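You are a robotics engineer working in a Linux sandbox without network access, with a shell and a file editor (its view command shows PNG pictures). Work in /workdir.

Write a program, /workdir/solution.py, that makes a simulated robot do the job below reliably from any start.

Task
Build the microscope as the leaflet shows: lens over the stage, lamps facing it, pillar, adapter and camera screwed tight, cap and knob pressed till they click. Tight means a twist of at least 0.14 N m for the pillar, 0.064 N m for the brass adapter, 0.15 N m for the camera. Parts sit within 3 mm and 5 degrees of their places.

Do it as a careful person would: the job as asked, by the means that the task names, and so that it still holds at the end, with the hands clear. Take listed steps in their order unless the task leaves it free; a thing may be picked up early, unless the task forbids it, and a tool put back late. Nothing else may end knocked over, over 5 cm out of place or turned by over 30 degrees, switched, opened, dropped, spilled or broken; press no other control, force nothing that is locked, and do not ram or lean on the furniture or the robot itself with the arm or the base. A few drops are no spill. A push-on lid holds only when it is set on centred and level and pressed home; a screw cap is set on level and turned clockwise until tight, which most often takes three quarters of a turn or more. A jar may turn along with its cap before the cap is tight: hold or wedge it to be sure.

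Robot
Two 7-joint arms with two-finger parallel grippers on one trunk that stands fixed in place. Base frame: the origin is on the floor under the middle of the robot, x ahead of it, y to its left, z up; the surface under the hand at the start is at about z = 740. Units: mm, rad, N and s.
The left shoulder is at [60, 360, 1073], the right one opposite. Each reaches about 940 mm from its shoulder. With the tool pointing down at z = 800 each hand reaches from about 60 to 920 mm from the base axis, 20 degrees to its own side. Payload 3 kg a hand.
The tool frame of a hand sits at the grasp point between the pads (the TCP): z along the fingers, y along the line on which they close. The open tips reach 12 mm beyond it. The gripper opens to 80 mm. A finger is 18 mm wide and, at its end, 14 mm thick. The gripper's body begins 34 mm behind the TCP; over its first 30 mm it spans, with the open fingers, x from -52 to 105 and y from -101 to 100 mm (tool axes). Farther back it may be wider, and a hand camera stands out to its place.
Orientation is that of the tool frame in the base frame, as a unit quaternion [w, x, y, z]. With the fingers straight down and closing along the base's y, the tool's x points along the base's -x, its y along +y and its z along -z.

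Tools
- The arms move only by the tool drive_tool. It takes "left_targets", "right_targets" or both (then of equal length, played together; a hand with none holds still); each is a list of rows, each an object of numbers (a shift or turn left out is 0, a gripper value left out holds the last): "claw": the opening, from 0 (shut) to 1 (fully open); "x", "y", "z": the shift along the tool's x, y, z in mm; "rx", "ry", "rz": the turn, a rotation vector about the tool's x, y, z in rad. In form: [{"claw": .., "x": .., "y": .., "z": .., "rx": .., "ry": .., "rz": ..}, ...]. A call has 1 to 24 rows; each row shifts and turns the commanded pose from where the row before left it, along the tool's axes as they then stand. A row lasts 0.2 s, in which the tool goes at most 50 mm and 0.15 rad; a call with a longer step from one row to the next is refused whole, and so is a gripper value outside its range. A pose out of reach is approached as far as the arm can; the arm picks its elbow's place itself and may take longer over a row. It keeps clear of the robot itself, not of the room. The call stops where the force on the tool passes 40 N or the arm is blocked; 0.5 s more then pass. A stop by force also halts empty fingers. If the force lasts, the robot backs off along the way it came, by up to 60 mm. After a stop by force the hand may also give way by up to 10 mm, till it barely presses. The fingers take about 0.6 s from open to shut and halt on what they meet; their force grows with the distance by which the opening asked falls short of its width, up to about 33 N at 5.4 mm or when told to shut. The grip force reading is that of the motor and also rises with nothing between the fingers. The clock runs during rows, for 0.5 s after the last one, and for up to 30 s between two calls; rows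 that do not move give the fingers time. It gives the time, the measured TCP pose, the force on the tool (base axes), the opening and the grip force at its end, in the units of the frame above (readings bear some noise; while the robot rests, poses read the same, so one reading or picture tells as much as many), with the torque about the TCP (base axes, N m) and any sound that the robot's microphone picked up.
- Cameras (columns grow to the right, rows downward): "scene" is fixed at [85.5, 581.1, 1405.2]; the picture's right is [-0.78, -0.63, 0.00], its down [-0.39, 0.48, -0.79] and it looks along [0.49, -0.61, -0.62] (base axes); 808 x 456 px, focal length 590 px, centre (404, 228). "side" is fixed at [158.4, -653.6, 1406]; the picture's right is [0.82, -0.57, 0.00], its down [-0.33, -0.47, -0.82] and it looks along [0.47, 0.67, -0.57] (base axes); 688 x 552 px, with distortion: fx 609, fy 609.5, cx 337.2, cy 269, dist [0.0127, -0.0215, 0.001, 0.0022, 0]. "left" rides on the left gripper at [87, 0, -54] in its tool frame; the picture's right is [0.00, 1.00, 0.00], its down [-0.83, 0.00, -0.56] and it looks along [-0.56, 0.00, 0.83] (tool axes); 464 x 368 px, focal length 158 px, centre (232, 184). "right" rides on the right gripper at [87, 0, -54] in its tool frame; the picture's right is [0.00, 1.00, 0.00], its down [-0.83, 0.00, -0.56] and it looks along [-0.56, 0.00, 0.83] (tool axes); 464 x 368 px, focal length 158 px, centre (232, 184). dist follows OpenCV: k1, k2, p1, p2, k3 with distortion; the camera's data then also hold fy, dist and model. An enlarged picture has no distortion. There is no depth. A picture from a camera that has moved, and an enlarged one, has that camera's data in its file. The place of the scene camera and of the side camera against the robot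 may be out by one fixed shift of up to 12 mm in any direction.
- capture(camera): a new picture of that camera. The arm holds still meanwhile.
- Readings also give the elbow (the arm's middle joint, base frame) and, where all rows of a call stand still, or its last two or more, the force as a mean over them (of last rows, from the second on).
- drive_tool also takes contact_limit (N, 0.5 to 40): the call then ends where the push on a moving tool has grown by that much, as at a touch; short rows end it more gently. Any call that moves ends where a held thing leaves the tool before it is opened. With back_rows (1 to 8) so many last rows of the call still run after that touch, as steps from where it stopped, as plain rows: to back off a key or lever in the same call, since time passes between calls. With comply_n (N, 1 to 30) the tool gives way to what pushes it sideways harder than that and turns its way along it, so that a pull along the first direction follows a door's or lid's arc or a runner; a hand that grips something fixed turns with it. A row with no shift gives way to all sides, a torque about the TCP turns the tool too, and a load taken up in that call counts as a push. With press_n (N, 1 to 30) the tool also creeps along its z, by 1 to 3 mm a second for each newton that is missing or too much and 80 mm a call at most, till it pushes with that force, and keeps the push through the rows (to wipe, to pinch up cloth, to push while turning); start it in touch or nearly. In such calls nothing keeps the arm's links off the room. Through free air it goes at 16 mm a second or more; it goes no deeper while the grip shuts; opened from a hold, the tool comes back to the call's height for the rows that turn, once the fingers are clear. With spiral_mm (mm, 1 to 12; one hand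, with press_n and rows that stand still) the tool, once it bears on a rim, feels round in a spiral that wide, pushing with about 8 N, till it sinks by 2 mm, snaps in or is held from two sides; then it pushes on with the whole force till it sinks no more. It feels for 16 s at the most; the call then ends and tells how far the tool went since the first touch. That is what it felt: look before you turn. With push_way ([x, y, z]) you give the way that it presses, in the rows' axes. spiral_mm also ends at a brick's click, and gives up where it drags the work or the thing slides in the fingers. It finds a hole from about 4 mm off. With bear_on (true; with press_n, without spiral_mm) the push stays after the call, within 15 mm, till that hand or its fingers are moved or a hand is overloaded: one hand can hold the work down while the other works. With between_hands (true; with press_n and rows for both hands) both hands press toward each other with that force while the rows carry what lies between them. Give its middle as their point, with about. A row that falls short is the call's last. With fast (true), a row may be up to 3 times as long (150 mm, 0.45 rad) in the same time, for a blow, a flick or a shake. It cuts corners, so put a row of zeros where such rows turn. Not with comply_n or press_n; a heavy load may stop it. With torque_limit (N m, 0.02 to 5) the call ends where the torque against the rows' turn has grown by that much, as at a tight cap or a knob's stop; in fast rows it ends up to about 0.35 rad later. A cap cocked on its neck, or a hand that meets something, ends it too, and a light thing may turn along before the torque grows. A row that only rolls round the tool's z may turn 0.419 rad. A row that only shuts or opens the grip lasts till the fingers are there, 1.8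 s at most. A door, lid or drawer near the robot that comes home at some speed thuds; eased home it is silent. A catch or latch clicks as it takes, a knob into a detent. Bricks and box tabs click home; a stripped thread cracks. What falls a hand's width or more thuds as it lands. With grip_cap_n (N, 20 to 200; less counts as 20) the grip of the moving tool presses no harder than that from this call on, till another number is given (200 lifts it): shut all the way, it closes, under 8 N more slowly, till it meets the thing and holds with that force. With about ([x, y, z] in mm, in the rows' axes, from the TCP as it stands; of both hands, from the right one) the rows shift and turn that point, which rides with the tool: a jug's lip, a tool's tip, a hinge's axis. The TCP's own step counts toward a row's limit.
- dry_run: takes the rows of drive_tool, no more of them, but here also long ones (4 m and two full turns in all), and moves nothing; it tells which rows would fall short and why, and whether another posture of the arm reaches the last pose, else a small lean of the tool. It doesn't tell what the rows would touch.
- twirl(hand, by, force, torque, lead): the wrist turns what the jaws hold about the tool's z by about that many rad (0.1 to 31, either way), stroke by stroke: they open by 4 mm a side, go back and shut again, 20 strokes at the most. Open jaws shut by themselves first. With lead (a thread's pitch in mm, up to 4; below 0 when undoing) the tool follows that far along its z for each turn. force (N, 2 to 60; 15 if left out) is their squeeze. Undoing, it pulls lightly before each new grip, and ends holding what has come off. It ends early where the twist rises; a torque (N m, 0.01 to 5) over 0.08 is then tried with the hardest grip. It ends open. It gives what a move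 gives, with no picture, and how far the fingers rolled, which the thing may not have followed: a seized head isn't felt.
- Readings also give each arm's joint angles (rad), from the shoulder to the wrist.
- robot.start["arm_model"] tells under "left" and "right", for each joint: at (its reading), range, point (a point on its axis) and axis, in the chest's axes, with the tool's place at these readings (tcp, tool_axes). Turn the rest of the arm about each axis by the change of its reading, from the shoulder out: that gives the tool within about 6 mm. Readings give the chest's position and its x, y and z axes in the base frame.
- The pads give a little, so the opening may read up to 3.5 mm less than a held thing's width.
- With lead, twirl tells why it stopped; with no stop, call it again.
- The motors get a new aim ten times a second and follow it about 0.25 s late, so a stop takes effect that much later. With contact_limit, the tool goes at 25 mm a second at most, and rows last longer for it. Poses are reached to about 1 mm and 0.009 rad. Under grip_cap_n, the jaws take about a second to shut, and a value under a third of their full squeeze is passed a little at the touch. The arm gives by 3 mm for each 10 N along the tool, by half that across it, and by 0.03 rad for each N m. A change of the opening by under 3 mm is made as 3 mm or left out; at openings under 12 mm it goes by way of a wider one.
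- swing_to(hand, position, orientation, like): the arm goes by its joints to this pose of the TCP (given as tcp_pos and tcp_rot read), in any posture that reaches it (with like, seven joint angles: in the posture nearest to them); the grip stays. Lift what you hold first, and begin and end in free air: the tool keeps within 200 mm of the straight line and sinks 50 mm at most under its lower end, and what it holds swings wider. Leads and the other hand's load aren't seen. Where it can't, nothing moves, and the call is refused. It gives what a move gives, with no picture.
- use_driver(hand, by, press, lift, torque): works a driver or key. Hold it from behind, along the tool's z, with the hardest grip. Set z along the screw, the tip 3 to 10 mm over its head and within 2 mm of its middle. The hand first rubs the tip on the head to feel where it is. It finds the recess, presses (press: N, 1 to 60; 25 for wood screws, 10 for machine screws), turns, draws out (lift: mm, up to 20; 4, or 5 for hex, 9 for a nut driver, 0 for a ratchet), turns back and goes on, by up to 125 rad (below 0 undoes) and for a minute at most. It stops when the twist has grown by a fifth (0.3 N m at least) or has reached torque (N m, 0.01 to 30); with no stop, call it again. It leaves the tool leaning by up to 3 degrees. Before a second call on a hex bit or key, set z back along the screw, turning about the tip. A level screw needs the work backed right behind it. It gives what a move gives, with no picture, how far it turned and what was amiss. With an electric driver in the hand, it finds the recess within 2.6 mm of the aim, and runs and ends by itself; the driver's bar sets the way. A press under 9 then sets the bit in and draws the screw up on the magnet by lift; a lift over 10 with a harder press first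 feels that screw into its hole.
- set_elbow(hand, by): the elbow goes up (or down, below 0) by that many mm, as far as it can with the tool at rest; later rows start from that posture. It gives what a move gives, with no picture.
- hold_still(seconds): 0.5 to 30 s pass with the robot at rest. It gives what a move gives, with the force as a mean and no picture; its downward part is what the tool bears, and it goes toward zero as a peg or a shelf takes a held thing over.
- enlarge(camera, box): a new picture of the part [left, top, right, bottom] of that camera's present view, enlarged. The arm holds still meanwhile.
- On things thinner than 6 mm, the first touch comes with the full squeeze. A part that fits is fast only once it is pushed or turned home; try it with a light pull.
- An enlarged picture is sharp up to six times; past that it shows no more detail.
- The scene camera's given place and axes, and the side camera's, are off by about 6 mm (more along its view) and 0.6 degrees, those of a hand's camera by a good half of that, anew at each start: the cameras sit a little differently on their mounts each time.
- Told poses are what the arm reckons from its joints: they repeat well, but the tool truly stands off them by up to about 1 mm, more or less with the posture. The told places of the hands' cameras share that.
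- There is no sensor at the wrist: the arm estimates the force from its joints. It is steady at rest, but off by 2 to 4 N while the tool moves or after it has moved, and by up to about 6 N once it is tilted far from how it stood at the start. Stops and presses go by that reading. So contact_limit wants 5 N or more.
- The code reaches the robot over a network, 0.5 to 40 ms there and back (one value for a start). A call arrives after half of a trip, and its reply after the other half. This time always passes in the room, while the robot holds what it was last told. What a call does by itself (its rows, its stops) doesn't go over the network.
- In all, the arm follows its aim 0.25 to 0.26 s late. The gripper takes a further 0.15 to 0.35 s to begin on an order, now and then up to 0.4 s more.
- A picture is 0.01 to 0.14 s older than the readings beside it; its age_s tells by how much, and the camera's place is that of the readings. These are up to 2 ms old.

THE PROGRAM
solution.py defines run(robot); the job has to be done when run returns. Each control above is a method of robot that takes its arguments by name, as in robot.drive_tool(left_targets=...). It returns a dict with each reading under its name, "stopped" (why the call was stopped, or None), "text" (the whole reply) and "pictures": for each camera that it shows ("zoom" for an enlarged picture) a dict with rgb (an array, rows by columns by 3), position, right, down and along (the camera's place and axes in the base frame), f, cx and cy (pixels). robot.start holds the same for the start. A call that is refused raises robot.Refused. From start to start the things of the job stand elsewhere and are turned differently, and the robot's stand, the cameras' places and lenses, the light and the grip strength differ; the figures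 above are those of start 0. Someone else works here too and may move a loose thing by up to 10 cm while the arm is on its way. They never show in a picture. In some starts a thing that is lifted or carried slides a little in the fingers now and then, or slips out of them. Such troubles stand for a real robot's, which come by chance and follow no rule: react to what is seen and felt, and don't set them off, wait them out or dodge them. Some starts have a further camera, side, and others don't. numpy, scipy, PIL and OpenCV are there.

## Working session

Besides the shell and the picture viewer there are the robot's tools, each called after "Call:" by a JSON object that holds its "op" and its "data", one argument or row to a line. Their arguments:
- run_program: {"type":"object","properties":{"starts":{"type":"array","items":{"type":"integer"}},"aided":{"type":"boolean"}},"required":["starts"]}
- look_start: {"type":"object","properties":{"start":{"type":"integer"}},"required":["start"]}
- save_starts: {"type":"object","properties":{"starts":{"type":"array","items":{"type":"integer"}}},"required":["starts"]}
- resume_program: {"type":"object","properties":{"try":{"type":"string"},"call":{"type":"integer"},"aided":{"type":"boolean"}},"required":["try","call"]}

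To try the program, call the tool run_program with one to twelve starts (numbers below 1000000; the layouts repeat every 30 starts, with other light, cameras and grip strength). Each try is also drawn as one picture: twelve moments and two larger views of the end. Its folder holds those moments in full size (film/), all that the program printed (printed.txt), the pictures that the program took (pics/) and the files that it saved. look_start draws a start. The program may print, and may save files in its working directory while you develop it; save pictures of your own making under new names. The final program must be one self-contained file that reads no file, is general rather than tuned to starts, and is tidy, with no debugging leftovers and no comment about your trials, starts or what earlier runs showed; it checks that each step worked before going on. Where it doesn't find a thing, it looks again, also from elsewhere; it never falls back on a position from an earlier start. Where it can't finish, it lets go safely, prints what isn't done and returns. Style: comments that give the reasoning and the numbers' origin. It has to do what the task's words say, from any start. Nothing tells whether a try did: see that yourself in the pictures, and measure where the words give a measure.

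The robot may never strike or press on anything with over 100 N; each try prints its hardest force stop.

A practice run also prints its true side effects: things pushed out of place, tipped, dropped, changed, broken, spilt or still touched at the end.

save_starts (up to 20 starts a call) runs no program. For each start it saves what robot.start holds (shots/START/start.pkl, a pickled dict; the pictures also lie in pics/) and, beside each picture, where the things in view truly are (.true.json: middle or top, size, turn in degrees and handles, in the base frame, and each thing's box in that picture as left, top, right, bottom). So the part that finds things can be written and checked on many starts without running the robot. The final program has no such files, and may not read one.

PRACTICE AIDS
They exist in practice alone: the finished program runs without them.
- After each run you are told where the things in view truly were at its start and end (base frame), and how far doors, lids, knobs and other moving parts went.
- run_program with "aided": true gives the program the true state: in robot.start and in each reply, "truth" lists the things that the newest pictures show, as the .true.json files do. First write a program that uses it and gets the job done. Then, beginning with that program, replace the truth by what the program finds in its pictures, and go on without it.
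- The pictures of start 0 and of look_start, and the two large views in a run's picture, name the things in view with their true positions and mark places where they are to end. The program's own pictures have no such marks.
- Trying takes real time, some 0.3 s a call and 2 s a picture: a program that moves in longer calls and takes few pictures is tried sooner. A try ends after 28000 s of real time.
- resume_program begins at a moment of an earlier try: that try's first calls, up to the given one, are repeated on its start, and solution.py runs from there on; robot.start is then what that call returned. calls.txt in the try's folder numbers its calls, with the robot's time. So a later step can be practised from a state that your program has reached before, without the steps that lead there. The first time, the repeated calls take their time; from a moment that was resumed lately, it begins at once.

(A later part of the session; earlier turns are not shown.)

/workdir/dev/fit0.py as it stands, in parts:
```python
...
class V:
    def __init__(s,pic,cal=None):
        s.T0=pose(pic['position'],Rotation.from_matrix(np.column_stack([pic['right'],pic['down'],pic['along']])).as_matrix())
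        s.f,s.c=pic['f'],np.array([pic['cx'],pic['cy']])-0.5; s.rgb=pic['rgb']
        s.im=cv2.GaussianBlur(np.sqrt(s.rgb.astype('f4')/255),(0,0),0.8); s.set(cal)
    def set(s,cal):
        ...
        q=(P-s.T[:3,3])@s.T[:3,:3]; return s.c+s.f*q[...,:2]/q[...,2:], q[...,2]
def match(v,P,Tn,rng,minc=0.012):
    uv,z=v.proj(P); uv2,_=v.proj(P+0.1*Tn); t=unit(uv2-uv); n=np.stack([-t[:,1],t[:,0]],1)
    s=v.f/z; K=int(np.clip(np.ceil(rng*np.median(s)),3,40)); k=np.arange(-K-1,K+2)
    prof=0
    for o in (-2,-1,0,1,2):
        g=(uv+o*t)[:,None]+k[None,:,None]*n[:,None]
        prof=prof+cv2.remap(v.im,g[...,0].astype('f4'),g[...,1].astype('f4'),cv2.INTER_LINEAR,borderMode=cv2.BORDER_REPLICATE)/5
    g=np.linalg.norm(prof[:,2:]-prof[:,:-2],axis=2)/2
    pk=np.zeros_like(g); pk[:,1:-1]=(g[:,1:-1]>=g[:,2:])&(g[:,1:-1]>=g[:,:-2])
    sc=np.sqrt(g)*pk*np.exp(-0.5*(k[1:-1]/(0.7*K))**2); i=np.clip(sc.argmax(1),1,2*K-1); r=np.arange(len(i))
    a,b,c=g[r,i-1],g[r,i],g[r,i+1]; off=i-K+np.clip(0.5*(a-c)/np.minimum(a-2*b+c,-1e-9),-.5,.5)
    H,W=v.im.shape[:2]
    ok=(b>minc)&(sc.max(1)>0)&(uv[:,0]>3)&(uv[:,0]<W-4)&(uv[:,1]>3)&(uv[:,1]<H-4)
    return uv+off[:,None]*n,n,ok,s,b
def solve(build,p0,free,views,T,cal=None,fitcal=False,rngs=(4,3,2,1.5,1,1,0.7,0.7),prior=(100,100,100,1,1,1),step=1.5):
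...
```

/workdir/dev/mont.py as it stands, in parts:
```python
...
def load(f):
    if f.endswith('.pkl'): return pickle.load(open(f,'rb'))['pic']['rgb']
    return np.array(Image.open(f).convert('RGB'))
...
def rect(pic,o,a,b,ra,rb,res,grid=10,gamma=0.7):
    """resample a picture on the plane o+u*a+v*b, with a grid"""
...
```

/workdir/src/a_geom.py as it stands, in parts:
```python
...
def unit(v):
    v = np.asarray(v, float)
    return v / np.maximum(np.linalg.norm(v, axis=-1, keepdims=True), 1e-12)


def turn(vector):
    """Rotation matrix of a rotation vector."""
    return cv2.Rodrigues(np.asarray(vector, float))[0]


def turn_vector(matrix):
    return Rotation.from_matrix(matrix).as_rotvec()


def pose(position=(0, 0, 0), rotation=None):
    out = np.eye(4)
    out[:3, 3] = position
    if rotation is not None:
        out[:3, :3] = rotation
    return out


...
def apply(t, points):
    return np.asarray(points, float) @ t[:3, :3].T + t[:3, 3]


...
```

View /workdir/pics/a.png

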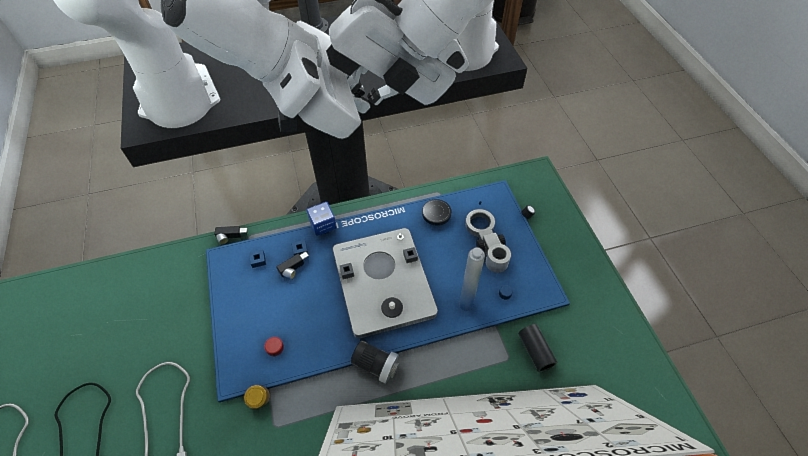

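```bash
cd /workdir; cat > dev/k1.py <<'E'
import pickle
exec(open('/workdir/src/a_geom.py').read())
np.set_printoptions(precision=2,suppress=True,linewidth=200)
am,data=pickle.load(open('runs/011_start7/kin.pkl','rb')); m=am['right']
at=np.array(m['at']);pt=np.array(m['point'])+[0,0,1073];ax=unit(m['axis']);T0=pose(np.array(m['tcp'])+[0,0,1073],Rotation.from_matrix(np.array(m['tool_axes']).T).as_matrix()); rg=np.array(m['range'])
def fk(q):
    T=np.eye(4); A=[];P=[]
    for i in range(7):
        A.append(T[:3,:3]@ax[i]); P.append(apply(T,pt[i])); R=turn(ax[i]*(q[i]-at[i])); T=T@pose(pt[i]-R@pt[i],R)
    T=T@T0; A=np.array(A);P=np.array(P)
    return T,np.vstack([np.cross(A,T[:3,3]-P).T/1000,A.T]),P
def track(q,Ta,Tb,n):
    w=turn_vector(Ta[:3,:3].T@Tb[:3,:3])
    for k in range(1,n+1):
        G=pose(Ta[:3,3]+(Tb[:3,3]-Ta[:3,3])*k/n,Ta[:3,:3]@turn(w*k/n))
        for it in range(4):
            T,J,_=fk(q); e=np.r_[(G[:3,3]-T[:3,3])/1000,turn_vector(G[:3,:3]@T[:3,:3].T)]
            q=np.clip(q+J.T@np.linalg.solve(J@J.T+1e-5*np.eye(6),e),rg[:,0],rg[:,1])
    return q
print(at)
for b,g,a,t in data:
    q=track(b[2],pose(b[0],b[1]),pose(*g),20); T,J,P=fk(a[2]); N=np.linalg.svd(J)[2][-1]; N*=np.sign(N[0])
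    print(a[2],'| fk %.1f short %.0f'%(np.linalg.norm(T[:3,3]-a[0]),np.linalg.norm(a[0]-g[0])),'null %.2f'%((a[2]-q)@N),'rest %.2f'%((at-a[2])@N),N,'t%.1f'%t)
E
python3 dev/k1.py
```

```text
[ 0.26 -0.17  0.1   2.33  0.02  0.98  0.35]
[ 0.24  0.15 -0.38  2.08  0.85  1.3  -2.24] | fk 0.6 short 1 null -0.03 rest -0.58 [ 0.68  0.04 -0.72 -0.01  0.09  0.07 -0.05] t5.7
[ 0.56  0.01 -0.06  2.22  1.09  0.5   0.31] | fk 0.4 short 1 null -0.04 rest -0.32 [ 0.71  0.   -0.71 -0.    0.01  0.01 -0.01] t3.9
[-0.14  1.02 -0.23  0.46  0.54  2.44 -0.72] | fk 0.9 short 20 null 0.31 rest -2.05 [ 0.08  0.3  -0.55 -0.5   0.54  0.25  0.03] t2.8
[ 0.42 -0.02 -0.3   2.23  0.5   1.39 -1.08] | fk 0.2 short 1 null -1.93 rest -0.36 [ 0.71 -0.01 -0.7   0.   -0.01 -0.01  0.01] t2.7
[ 0.38 -0.1  -0.33  2.14  0.71  1.08 -1.28] | fk 1.1 short 1 null -0.02 rest -0.24 [ 0.72 -0.03 -0.69  0.01 -0.08 -0.05  0.05] t1.7
[ 0.15 -0.04  0.07  2.38 -0.54  0.38  0.56] | fk 0.2 short 0 null -0.01 rest 0.02 [ 0.7   0.   -0.7  -0.01 -0.07  0.02  0.05] t2.1
[ 0.56  0.8   0.28  0.75 -0.15  2.17  0.61] | fk 1.0 short 1 null 0.00 rest 0.33 [ 0.35 -0.08 -0.79  0.02  0.46 -0.04 -0.21] t2.3
[ 0.06 -0.12  0.08  2.29  0.22  0.82 -0.93] | fk 0.4 short 2 null 0.02 rest 0.25 [ 0.71  0.01 -0.69  0.   -0.11 -0.02  0.08] t2.3
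[0.29 0.28 0.35 1.7  0.44 1.84 1.18] | fk 0.8 short 1 null 0.01 rest 0.17 [ 0.64 -0.06 -0.74 -0.02  0.14  0.07 -0.13] t3.1
[-0.02 -0.43 -0.02  2.6   0.1   0.77  0.47] | fk 0.6 short 3 null -0.01 rest 0.09 [ 0.63 -0.01 -0.62  0.01 -0.38 -0.02  0.28] t3.1
[ 0.15 -0.27 -0.04  2.51 -0.38  0.81 -0.7 ] | fk 0.5 short 1 null -0.01 rest 0.09 [ 0.68 -0.   -0.67 -0.02 -0.23  0.06  0.17] t3.8
[ 0.57  0.12  0.1   2.02  0.68  1.11 -1.4 ] | fk 0.7 short 2 null -0.03 rest -0.36 [ 0.69 -0.01 -0.72 -0.01  0.08  0.04 -0.05] t2.8
[ 0.79  0.82  0.03  0.81 -0.2   2.08 -1.13] | fk 0.3 short 1 null -0.02 rest -0.35 [ 0.38 -0.02 -0.78  0.02  0.46 -0.05 -0.21] t2.1
[ 0.55  0.48 -0.22  1.36 -0.37  1.5  -0.95] | fk 0.6 short 2 null 0.03 rest -0.47 [ 0.55  0.05 -0.74  0.02  0.32 -0.09 -0.17] t2.1
[ 0.64 -0.04 -0.05  2.08  0.06  0.99 -0.65] | fk 1.4 short 1 null -0.03 rest -0.35 [ 0.71 -0.   -0.7   0.   -0.03 -0.    0.02] t1.7
[ 0.34  0.56  0.31  1.85  0.07 -0.18 -1.36] | fk 0.7 short 1 null -0.02 rest 1.25 [ 0.01 -0.   -0.14  0.01 -0.71 -0.    0.69] t2.3
[ 2.57  0.68 -1.79  2.2   0.73  0.75  0.51] | fk 0.3 short 1 null -0.01 rest 0.21 [ 0.21 -0.52 -0.04  0.07 -0.65 -0.32  0.4 ] t3.4
[ 1.14  0.94 -0.84  0.95  0.24  1.59 -1.24] | fk 0.5 short 2 null -0.03 rest -1.72 [ 0.27  0.25 -0.69 -0.02  0.58  0.07 -0.22] t3.5
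[ 1.43 -0.57 -0.8   2.61  0.35  0.63  1.05] | fk 0.5 short 1 null -0.01 rest -1.18 [ 0.45 -0.26 -0.45  0.04 -0.58 -0.12  0.42] t4.3
[ 2.27 -0.62 -1.92  1.69  0.23  1.33  0.77] | fk 0.3 short 1 null -0.02 rest -1.48 [ 0.29  0.46 -0.54 -0.02  0.53  0.1  -0.35] t2.1
[ 1.33 -0.44 -0.8   2.26 -0.58  1.29  0.85] | fk 0.0 short 1 null 0.00 rest -1.64 [ 0.66 -0.28 -0.52 -0.04 -0.32  0.2   0.26] t2.4
[ 0.58  0.85 -0.84  1.1   0.37  1.94 -0.94] | fk 0.6 short 2 null -0.04 rest -1.72 [ 0.33  0.29 -0.71 -0.04  0.47  0.12 -0.26] t2.2
[ 0.88  1.   -0.84  0.85  0.11  2.06 -0.79] | fk 0.9 short 1 null -0.01 rest -1.53 [ 0.26  0.25 -0.73 -0.01  0.52  0.03 -0.25] t1.6
[ 1.51  0.92 -1.46  1.91  0.22  0.76  0.47] | fk 0.8 short 1 null 0.08 rest -1.00 [ 0.06  0.47 -0.22 -0.03  0.71  0.09 -0.46] t3.1
[ 1.77  0.19 -1.03  2.2   0.1   0.46 -0.79] | fk 0.2 short 3 null -0.00 rest -1.97 [ 0.57  0.19 -0.58 -0.01  0.45  0.02 -0.32] t3.1
[ 1.19 -0.9  -0.74  2.8  -0.89  1.17 -0.1 ] | fk 0.5 short 1 null -0.04 rest -1.38 [ 0.54 -0.36 -0.43 -0.06 -0.39  0.4   0.3 ] t2.2
[ 2.14 -0.76 -1.87  1.44 -0.37  1.52 -0.19] | fk 0.4 short 0 null -0.01 rest -1.04 [ 0.2   0.46 -0.56  0.04  0.55 -0.15 -0.32] t2.1
[ 2.86 -1.02 -1.62  1.35 -0.8   1.8  -0.28] | fk 1.2 short 74 null -0.17 rest 0.11 [ 0.01  0.51 -0.52  0.06  0.55 -0.32 -0.25] t2.7
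[ 2.25 -0.92 -1.67  1.75 -0.7   1.16  0.92] | fk 0.3 short 1 null -0.00 rest 0.37 [ 0.05  0.54 -0.37  0.06  0.6  -0.31 -0.32] t2.9
[ 2.41 -1.34 -1.54  1.82 -1.07  0.69 -0.31] | fk 1.3 short 1 null -0.02 rest -0.61 [ 0.03 -0.53  0.31 -0.06 -0.63  0.4   0.25] t2.9
[ 1.9  -0.51 -1.67  2.17 -1.46  0.85  1.37] | fk 0.4 short 1 null -0.06 rest 0.07 [ 0.11  0.63 -0.33  0.02  0.43 -0.55 -0.06] t2.9
[ 2.83 -0.72 -1.71  1.7  -0.86  1.51  0.57] | fk 1.4 short 0 null -0.01 rest -0.02 [ 0.1   0.55 -0.45  0.06  0.52 -0.37 -0.26] t2.3
[ 1.62 -1.16 -1.16  2.07 -1.01  1.7  -0.65] | fk 0.6 short 2 null 0.01 rest -1.39 [ 0.31 -0.61  0.15 -0.06 -0.43  0.5   0.26] t3.5
[ 0.33  1.08 -0.47  0.44  0.73  2.19  0.3 ] | fk 0.6 short 28 null -1.50 rest 1.28 [ 0.31 -0.28 -0.51  0.64  0.22 -0.17 -0.27] t5.1
[ 0.75  0.08 -0.47  1.89  0.53  1.31 -1.15] | fk 0.7 short 1 null 4.73 rest -0.86 [ 0.69  0.03 -0.72 -0.01  0.06  0.03 -0.04] t3.7
[ 0.54 -0.45 -0.21  2.66 -0.17  0.85  0.12] | fk 0.7 short 1 null 0.03 rest -0.38 [ 0.63 -0.06 -0.63 -0.01 -0.37  0.05  0.28] t2.2
[ 0.17  0.04 -0.01  2.2  -1.07  0.06  1.57] | fk 0.3 short 1 null -0.03 rest 0.10 [ 0.7  -0.   -0.71  0.01  0.07 -0.02 -0.05] t2.3
[ 0.21 -0.91 -0.22  2.83 -0.64  0.93  0.62] | fk 0.7 short 0 null 0.05 rest -0.56 [ 0.57 -0.08 -0.48 -0.05 -0.48  0.26  0.37] t2.2
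[ 0.6   0.17 -0.33  1.81 -0.36  1.44 -1.01] | fk 0.3 short 1 null -0.06 rest -0.59 [ 0.67  0.04 -0.72  0.01  0.11 -0.04 -0.08] t3.2
[ 0.76 -0.53 -0.22  2.83 -0.52  0.41 -0.91] | fk 0.7 short 2 null 0.05 rest -0.15 [ 0.49 -0.04 -0.55 -0.05 -0.55  0.13  0.38] t1.9
[ 0.87  0.61  0.18  1.13 -0.43  2.11  0.09] | fk 0.4 short 2 null -0.01 rest 0.05 [ 0.5  -0.06 -0.77  0.03  0.31 -0.11 -0.21] t2.5
[ 0.57  0.3   0.09  1.91 -0.13  0.59  0.58] | fk 0.8 short 1 null -0.01 rest -0.10 [ 0.63 -0.02 -0.67  0.01  0.33 -0.02 -0.22] t2.5
[ 0.67  1.01 -0.09  0.54 -0.28  1.9   0.8 ] | fk 0.8 short 51 null 0.07 rest 0.17 [ 0.25 -0.01 -0.75  0.06  0.59 -0.07 -0.14] t2.1
[ 0.67  1.04 -0.1   0.48 -0.26  1.94  0.78] | fk 0.3 short 75 null -1.04 rest 0.53 [ 0.22 -0.08 -0.73  0.19  0.59 -0.12 -0.11] t0.7
[ 0.33 -0.14 -0.15  2.2   0.33  1.29  0.75] | fk 0.4 short 1 null 0.27 rest -0.21 [ 0.72 -0.02 -0.69  0.01 -0.09 -0.03  0.07] t3.2
```

```bash
cd /workdir
for g in 1.0 2.0; do sed "s/np.sqrt(s.rgb.astype('f4')\/255)/(s.rgb.astype('f4')\/255)**$g/; s/minc=0.012/minc=0.004/" dev/fit0.py > dev/fit1.py; sed "s/fit0/fit1/; s/kx=-32/kx=-36/" dev/m4.py > dev/m5.py; echo gamma $g; python3 dev/m5.py | grep -v '^n ' | paste - - ; done
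python3 - <<'E'
import sys; sys.path.insert(0,'dev')
from mont import *
d=pickle.load(open('shots/7/start.pkl','rb'))
a=rect(d['pictures']['scene'],(658-28,-15,748),(0,-1,0),(1,0,0),(-360,360),(-190,290),0.6,20)
Image.fromarray(a).save('pics/a.png')
E
```

```text
gamma 1.0
== disc	{'d': 57.69, 'z': 0.13, 'fl': 0.89, 'a': 49.85, 'b': 27.92}
== knob	{'d': 22.16, 'z': -0.72, 'fl': 1.47, 'a': 16.01}
== arm	{'cd': 42.14, 'ch': 32.69, 'cb': 25.14, 'rd': 55.93, 'r0': -0.85, 'rh': 15.13, 'rb': 41.0, 'L': 89.48, 'b0': -47.54, 'bw': 12.94, 'bz': -0.27, 'bh': 29.42, 'nw': 13.04, 'nh': 14.0, 'kd': 21.35, 'kl': 25.79, 'kx': -35.8, 'kz': 15.55}
== sleeve	{'d': 36.03, 'z': 0.52, 'b': 25.56}
== ptop	{'d': 25.0, 'z': 169.57, 's': 16.0, 'fl': 1.81, 'f2': 1.39}
== shaft	{'d': 5.77, 'z': 11.1}
== sock	{'a': 10.93, 'z': 14.83, 'h': 10.66}
== stud	{'d': 37.66, 'z': 4.02, 's': 9.96, 'h': 15.56}
== rec	{'d': 58.94, 'z': -4.59}
== lamp	{'a': 8.76, 'b': 8.68, 'pl': 13.65, 'fl': 1.52, 'p': 4.91, 'q': 4.8, 'z0': 0.39, 'hx': 19.65, 'hz': 42.34, 'ha': 124.61, 'hd': 17.0}
== lens	{'zb': 1.73, 'd0': 39.79, 'z0': 13.38, 'd1': 39.57, 'z1': 54.71, 'd2': 49.89, 'z2': 66.61, 'd3': 25.0, 'd4': 19.62}
gamma 2.0
== disc	{'d': 57.72, 'z': 0.15, 'fl': 0.83, 'a': 49.81, 'b': 27.88}
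== knob	{'d': 22.24, 'z': -0.74, 'fl': 1.51, 'a': 15.93}
== arm	{'cd': 42.11, 'ch': 32.91, 'cb': 25.32, 'rd': 56.01, 'r0': -0.37, 'rh': 15.11, 'rb': 41.0, 'L': 89.69, 'b0': -47.63, 'bw': 12.84, 'bz': 0.01, 'bh': 29.7, 'nw': 12.98, 'nh': 14.0, 'kd': 21.73, 'kl': 25.82, 'kx': -35.99, 'kz': 15.72}
== sleeve	{'d': 35.9, 'z': 0.11, 'b': 25.91}
== ptop	{'d': 25.0, 'z': 169.6, 's': 16.0, 'fl': 1.96, 'f2': 1.58}
== shaft	{'d': 5.79, 'z': 11.08}
== sock	{'a': 10.94, 'z': 14.86, 'h': 10.78}
== stud	{'d': 37.72, 'z': 4.05, 's': 9.88, 'h': 15.58}
== rec	{'d': 59.06, 'z': -4.71}
== lamp	{'a': 8.78, 'b': 8.59, 'pl': 13.55, 'fl': 1.57, 'p': 4.87, 'q': 4.82, 'z0': 0.38, 'hx': 19.59, 'hz': 42.32, 'ha': 124.52, 'hd': 17.0}
== lens	{'zb': 1.48, 'd0': 39.79, 'z0': 13.34, 'd1': 39.7, 'z1': 54.75, 'd2': 49.81, 'z2': 66.62, 'd3': 25.0, 'd4': 19.76}
```

View /workdir/pics/a.png

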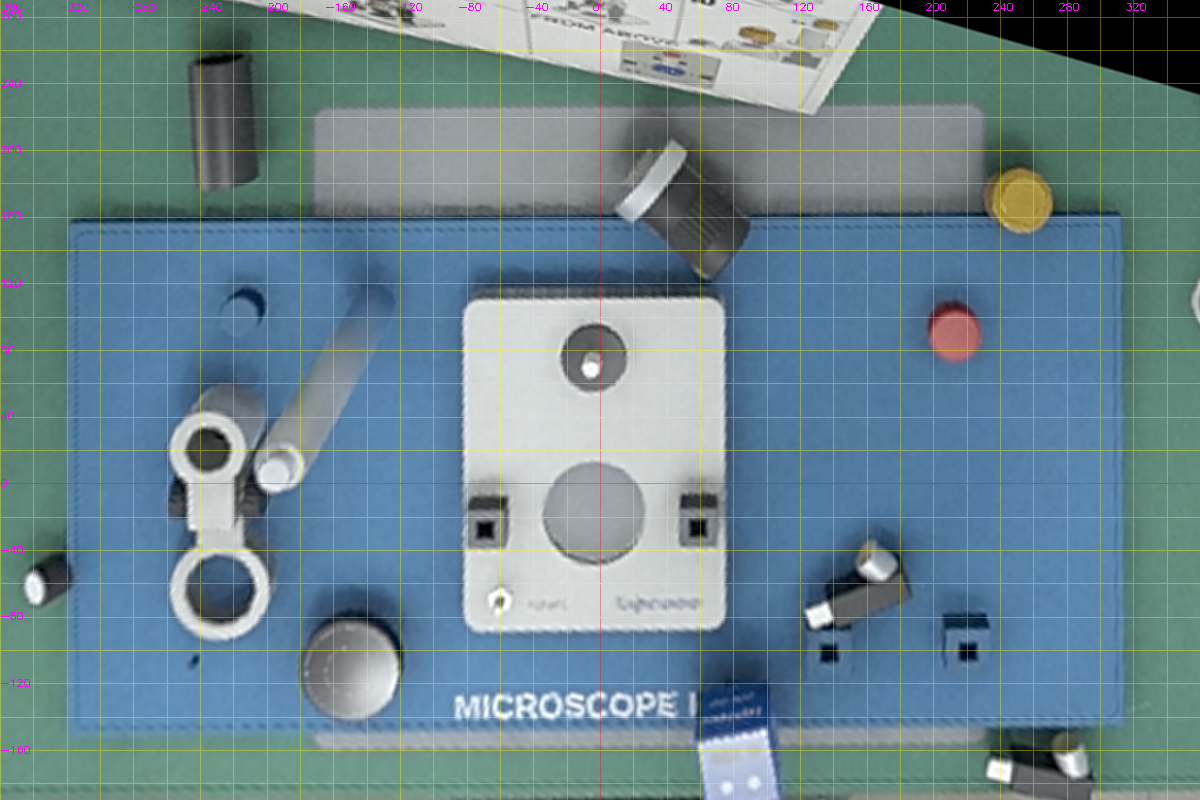

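```bash
cd /workdir && ls -la . src dev runs | head -80
```

```text
.:
total 40
drwxr-xr-x  8 agent agent 4096 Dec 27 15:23 .
drwxr-xr-x 22 root  root  4096 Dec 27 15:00 ..
drwxr-xr-x  3 agent agent 4096 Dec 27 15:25 dev
drwxr-xr-x  2 agent agent 4096 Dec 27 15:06 pics
drwxr-xr-x 11 agent agent 4096 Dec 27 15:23 runs
drwxr-xr-x 32 agent agent 4096 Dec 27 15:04 shots
-rw-r--r--  1 agent agent 1293 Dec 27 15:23 solution.py
drwxr-xr-x  2 agent agent 4096 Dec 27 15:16 src
drwxr-xr-x  3 agent agent 4096 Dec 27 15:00 start0

dev:
total 68
drwxr-xr-x 3 agent agent 4096 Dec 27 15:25 .
drwxr-xr-x 8 agent agent 4096 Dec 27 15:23 ..
drwxr-xr-x 2 agent agent 4096 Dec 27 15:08 __pycache__
-rw-r--r-- 1 agent agent  176 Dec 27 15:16 cal15r.npy
-rw-r--r-- 1 agent agent 3022 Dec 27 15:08 ex.py
-rw-r--r-- 1 agent agent 4142 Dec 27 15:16 fit0.py
-rw-r--r-- 1 agent agent 4140 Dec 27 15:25 fit1.py
-rw-r--r-- 1 agent agent 1342 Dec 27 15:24 k1.py
-rw-r--r-- 1 agent agent  987 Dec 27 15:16 m1.py
-rw-r--r-- 1 agent agent 2636 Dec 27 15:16 m2.py
-rw-r--r-- 1 agent agent  742 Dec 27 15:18 m3.py
-rw-r--r-- 1 agent agent 3506 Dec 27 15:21 m4.py
-rw-r--r-- 1 agent agent 3506 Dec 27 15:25 m5.py
-rw-r--r-- 1 agent agent 2220 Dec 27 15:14 mont.py
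-rw-r--r-- 1 agent agent  296 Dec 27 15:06 tr.py

runs:
total 44
drwxr-xr-x 11 agent agent 4096 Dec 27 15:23 .
drwxr-xr-x  8 agent agent 4096 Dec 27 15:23 ..
drwxr-xr-x  4 agent agent 4096 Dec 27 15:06 003_start8
drwxr-xr-x  4 agent agent 4096 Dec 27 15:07 004_start0
drwxr-xr-x  4 agent agent 4096 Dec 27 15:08 005_start19
drwxr-xr-x  4 agent agent 4096 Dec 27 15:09 006_start19
drwxr-xr-x  4 agent agent 4096 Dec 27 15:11 007_start15
drwxr-xr-x  4 agent agent 4096 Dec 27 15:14 008_start2
drwxr-xr-x  4 agent agent 4096 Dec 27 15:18 009_start5
drwxr-xr-x  4 agent agent 4096 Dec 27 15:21 010_start5
drwxr-xr-x  4 agent agent 4096 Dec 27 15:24 011_start7

src:
total 24
drwxr-xr-x 2 agent agent 4096 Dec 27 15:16 .
drwxr-xr-x 8 agent agent 4096 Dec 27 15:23 ..
-rw-r--r-- 1 agent agent 1861 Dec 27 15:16 a_geom.py
-rw-r--r-- 1 agent agent 9783 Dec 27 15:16 b_solids.py
```

```bash
cd /workdir && cat src/a_geom.py src/b_solids.py
```

```text
import math
import re

import cv2
import numpy as np
from scipy.spatial.transform import Rotation

# ----------------------------------------------------------------------------
# Geometry. Poses are 4 x 4 matrices; lengths are mm, angles rad unless named.
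# ----------------------------------------------------------------------------

X, Y, Z = np.eye(3)
DEG = math.pi / 180


def unit(v):
    v = np.asarray(v, float)
    return v / np.maximum(np.linalg.norm(v, axis=-1, keepdims=True), 1e-12)


def turn(vector):
    """Rotation matrix of a rotation vector."""
    return cv2.Rodrigues(np.asarray(vector, float))[0]


def turn_vector(matrix):
    return Rotation.from_matrix(matrix).as_rotvec()


def pose(position=(0, 0, 0), rotation=None):
    out = np.eye(4)
    out[:3, 3] = position
    if rotation is not None:
        out[:3, :3] = rotation
    return out


def inverse(t):
    return pose(-t[:3, :3].T @ t[:3, 3], t[:3, :3].T)


def apply(t, points):
    return np.asarray(points, float) @ t[:3, :3].T + t[:3, 3]


def shifted(t, shift):
    """The pose moved by a vector given in the base's axes."""
    return pose(t[:3, 3] + shift, t[:3, :3])


def angle_between(a, b):
    return math.acos(float(np.clip(unit(a) @ unit(b), -1, 1)))


def shortest_turn(a, b):
    """The least rotation that takes direction a to direction b."""
    axis = np.cross(a, b)
    if np.linalg.norm(axis) < 1e-9:
        axis = np.cross(a, X if abs(unit(a)[0]) < 0.9 else Y)
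    return turn(unit(axis) * angle_between(a, b))


def wrap(angle, period=2 * math.pi):
    return (angle + period / 2) % period - period / 2


def heading(v):
    return math.atan2(v[1], v[0])


def pose_gap(a, b):
    """Distance and angle between two poses."""
    return (float(np.linalg.norm(a[:3, 3] - b[:3, 3])),
            float(np.linalg.norm(turn_vector(a[:3, :3].T @ b[:3, :3]))))
# ----------------------------------------------------------------------------
# Solids. One description of each part serves the picture search (coloured
# surface points), the fine fit (edges) and the clearance checks (distance).
# ----------------------------------------------------------------------------

SKIN = 0.25  # solids are shrunk by this for sight lines, so that they don't hide their own edges


def slab(origin, ray, low, high):
    """Stretch of each ray (0 at the origin, 1 at its end) between two parallel planes."""
    ray = np.where(np.abs(ray) < 1e-9, 1e-9, ray)
    a, b = (low - origin) / ray, (high - origin) / ray
    return np.minimum(a, b), np.maximum(a, b)


def circle(count):
    a = (np.arange(count) + 0.5) * 2 * math.pi / count
    return np.stack([np.cos(a), np.sin(a), 0 * a], 1)


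def spread(low, high, step):
    count = max(1, round((high - low) / step))
    return low + (np.arange(count) + 0.5) * (high - low) / count


def edge_rows(point, tangent, normal_a, normal_b, fillet):
    """Edge samples as rows: point, tangent, the two faces' normals, fillet radius.

    Of a rounded edge the fillet's centre line is kept, from which the outline
    follows for any direction of view.
    """
    point, tangent, normal_a, normal_b = np.broadcast_arrays(point, tangent, normal_a, normal_b)
    return np.column_stack([point - fillet * (normal_a + normal_b), tangent, normal_a, normal_b,
                            np.full(len(point), float(fillet))])


class Cylinder:
    """A cylinder along its frame's z; with a bore, a tube. A bore with a floor is a cup."""

    def __init__(self, diameter, z0, z1, colour, bore=0.0, fillet=0.0, frame=None, top=None):
        self.r, self.z0, self.z1, self.bore = diameter / 2, z0, z1, bore / 2
        self.colour, self.top, self.fillet = colour, top or colour, fillet
        self.frame = np.eye(4) if frame is None else frame
        self.back = inverse(self.frame)

    def edges(self, eye, step):
        rows = []
        for radius, side, fillet in ((self.r, 1, self.fillet), (self.bore, -1, 0.0)):
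            if radius:
                out = circle(max(16, round(2 * math.pi * round(radius) / step)))
                for z, face in ((self.z0, -Z), (self.z1, Z)):
                    rows.append(edge_rows(out * radius + z * Z, np.cross(Z, out), side * out, face, fillet))
        reach = math.hypot(eye[0], eye[1])
        if reach > self.r * 1.05:
            z = spread(0, 1, step / max(1, round(self.z1 - self.z0)))
            z = self.z0 + self.fillet + z * (self.z1 - self.z0 - 2 * self.fillet)
            for side in (1, -1):
                a = heading(eye) + side * math.acos(self.r / reach)
                out = np.array([math.cos(a), math.sin(a), 0])
                lean = 0.01 * unit([eye[0], eye[1], 0])
                rows.append(edge_rows(out * self.r + z[:, None] * Z, Z, out + lean, out - lean, 0.0))
        return np.vstack(rows)

    def hides(self, origin, ray):
        t0, t1 = slab(origin[:, 2], ray[:, 2], self.z0 + SKIN, self.z1 - SKIN)
        o, d = origin[:, :2], ray[:, :2]
        a = np.maximum((d * d).sum(1), 1e-9)
        b = (o * d).sum(1) / a
        radius = self.r - SKIN - 0.3 * self.fillet
        root = b * b - ((o * o).sum(1) - radius ** 2) / a
        half = np.sqrt(np.maximum(root, 0))
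        t0 = np.maximum(np.maximum(t0, -b - half), 0)
        t1 = np.minimum(np.minimum(t1, -b + half), 1)
        hit = (root > 0) & (t1 > t0)
        if self.bore:
            widest = np.maximum(np.linalg.norm(o + t0[:, None] * d, axis=1),
                                np.linalg.norm(o + t1[:, None] * d, axis=1))
            hit &= widest > self.bore + SKIN
        return hit

    def distance(self, p):
        radial = np.hypot(p[..., 0], p[..., 1])
        a = np.maximum(radial - self.r, self.bore - radial) if self.bore else radial - self.r
        b = np.maximum(self.z0 - p[..., 2], p[..., 2] - self.z1)
        return np.hypot(np.maximum(a, 0), np.maximum(b, 0)) + np.minimum(np.maximum(a, b), 0)

    def surface(self, step):
        """Patches as (points, normals, area of each, colour)."""
        out = circle(max(8, round(2 * math.pi * self.r / step)))
        z = spread(self.z0, self.z1, step)
        side = (out[None] * self.r + z[:, None, None] * Z).reshape(-1, 3)
        patches = [(side, np.tile(out, (len(z), 1)),
                    2 * math.pi * self.r * (self.z1 - self.z0) / len(side), self.colour)]
        ring = np.vstack([circle(max(4, round(2 * math.pi * r / step))) * r
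                          for r in spread(self.bore, self.r, step)])
        area = math.pi * (self.r ** 2 - self.bore ** 2) / len(ring)
        for z, face, colour in ((self.z0, -Z, self.colour), (self.z1, Z, self.top)):
            patches.append((ring + z * Z, np.tile(face, (len(ring), 1)), area, colour))
        return patches


class Box:
    """A box given by its spans; with a hole, a square tube along z."""

    def __init__(self, xs, ys, zs, colour, fillet=0.0, hole=0.0, corner=0.0, frame=None):
        spans = np.array([xs, ys, zs], float)
        self.half = (spans[:, 1] - spans[:, 0]) / 2
        self.colour, self.fillet, self.hole, self.corner = colour, fillet, hole / 2, corner
        self.frame = (np.eye(4) if frame is None else frame) @ pose(spans.mean(1))
        self.back = inverse(self.frame)

    def edges(self, eye, step):
        rows, axes = [], np.eye(3)
        for k in range(3):
            if k == 2 and self.corner:
                continue
            i, j = (k + 1) % 3, (k + 2) % 3
            length = self.half[k] - max(self.fillet, self.corner)
            along = spread(-1, 1, step / max(1, round(length)))[:, None] * length * axes[k]
            for a in (axes[i], -axes[i]):
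                for b in (axes[j], -axes[j]):
                    rows.append(edge_rows(along + (a + b) * self.half, axes[k], a, b, self.fillet))
        if self.hole:
            for out in (X, Y, -X, -Y):
                along = spread(-0.8, 0.8, 0.4)[:, None] * self.hole * np.cross(Z, out)
                rows.append(edge_rows(along + out * self.hole + self.half[2] * Z, np.cross(Z, out), -out, Z, 0.0))
        return np.vstack(rows)

    def hides(self, origin, ray):
        half = self.half - SKIN - 0.3 * self.fillet
        t0, t1 = slab(origin, ray, -half, half)
        return np.minimum(t1.min(1), 1) > np.maximum(t0.max(1), 0)

    def distance(self, p):
        d = np.abs(p) - self.half
        return np.linalg.norm(np.maximum(d, 0), axis=-1) + np.minimum(d.max(-1), 0)

    def surface(self, step):
        patches, axes = [], np.eye(3)
        for k in range(3):
            i, j = (k + 1) % 3, (k + 2) % 3
            grid = (spread(-self.half[i], self.half[i], step)[:, None, None] * axes[i]
                    + spread(-self.half[j], self.half[j], step)[None, :, None] * axes[j]).reshape(-1, 3)
            area = 4 * self.half[i] * self.half[j] / len(grid)
            for face in (axes[k], -axes[k]):
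                patches.append((grid + face * self.half, np.tile(face, (len(grid), 1)), area, self.colour))
        return patches


class Model:
    """A rigid body made of solids, with printed circles as (centre, diameter) on faces that look up."""

    def __init__(self, solids, marks=(), round_=False):
        self.solids, self.marks, self.round = solids, marks, round_
        self._surfaces = {}
        points = self.surface(4.0)[0]
        self.middle = (points.min(0) + points.max(0)) / 2
        self.radius = float(np.linalg.norm(points - self.middle, axis=1).max())

    def distance(self, points):
        return np.min([s.distance(apply(s.back, points)) for s in self.solids], axis=0)

    def hides(self, points, eye):
        hidden = np.zeros(len(points), bool)
        for s in self.solids:
            origin = apply(s.back, points)
            hidden |= s.hides(origin, apply(s.back, eye) - origin)
        return hidden

    def surface(self, step):
        """Outer surface as points, normals, areas and colours."""
        if step not in self._surfaces:
            patches = [(apply(s.frame, p), n @ s.frame[:3, :3].T, np.full(len(p), a), np.full(len(p), c))
                       for s in self.solids for p, n, a, c in s.surface(step)]
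            columns = [np.concatenate(column) for column in zip(*patches)]
            outer = self.distance(columns[0] + 0.3 * columns[1]) > 0.1
            self._surfaces[step] = [column[outer] for column in columns]
        return self._surfaces[step]

    def edges(self, eye, step):
        """Edge samples for an eye: points, tangents, which of them show, and which are outline."""
        rows = []
        for s in self.solids:
            e = s.edges(apply(s.back, eye), step)
            e[:, :12] = (e[:, :12].reshape(-1, 3) @ s.frame[:3, :3].T).reshape(-1, 12)
            e[:, :3] += s.frame[:3, 3]
            rows.append(e)
        for centre, diameter in self.marks:
            out = circle(max(12, round(math.pi * round(diameter) / step)))
            rows.append(edge_rows(out * diameter / 2 + centre, np.cross(Z, out), Z, Z, 0.0))
        e = np.vstack(rows)
        point, tangent, a, b, fillet = e[:, :3], e[:, 3:6], e[:, 6:9], e[:, 9:12], e[:, 12]
        sight = unit(eye - point)
        faces_a, faces_b = (a * sight).sum(1) > 0, (b * sight).sum(1) > 0
        outline = faces_a != faces_b
        across = unit(np.cross(tangent, sight))
        across *= np.sign((across * (a + b)).sum(1))[:, None]
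        point = point + fillet[:, None] * np.where(outline[:, None], across, unit(a + b))
        # Inside the outline a rounded edge is only a soft shade and can't be measured.
        shows = (outline | (faces_a & (fillet < 0.7))) & ~self.hides(point, eye)
        return point, tangent, shows, outline
```

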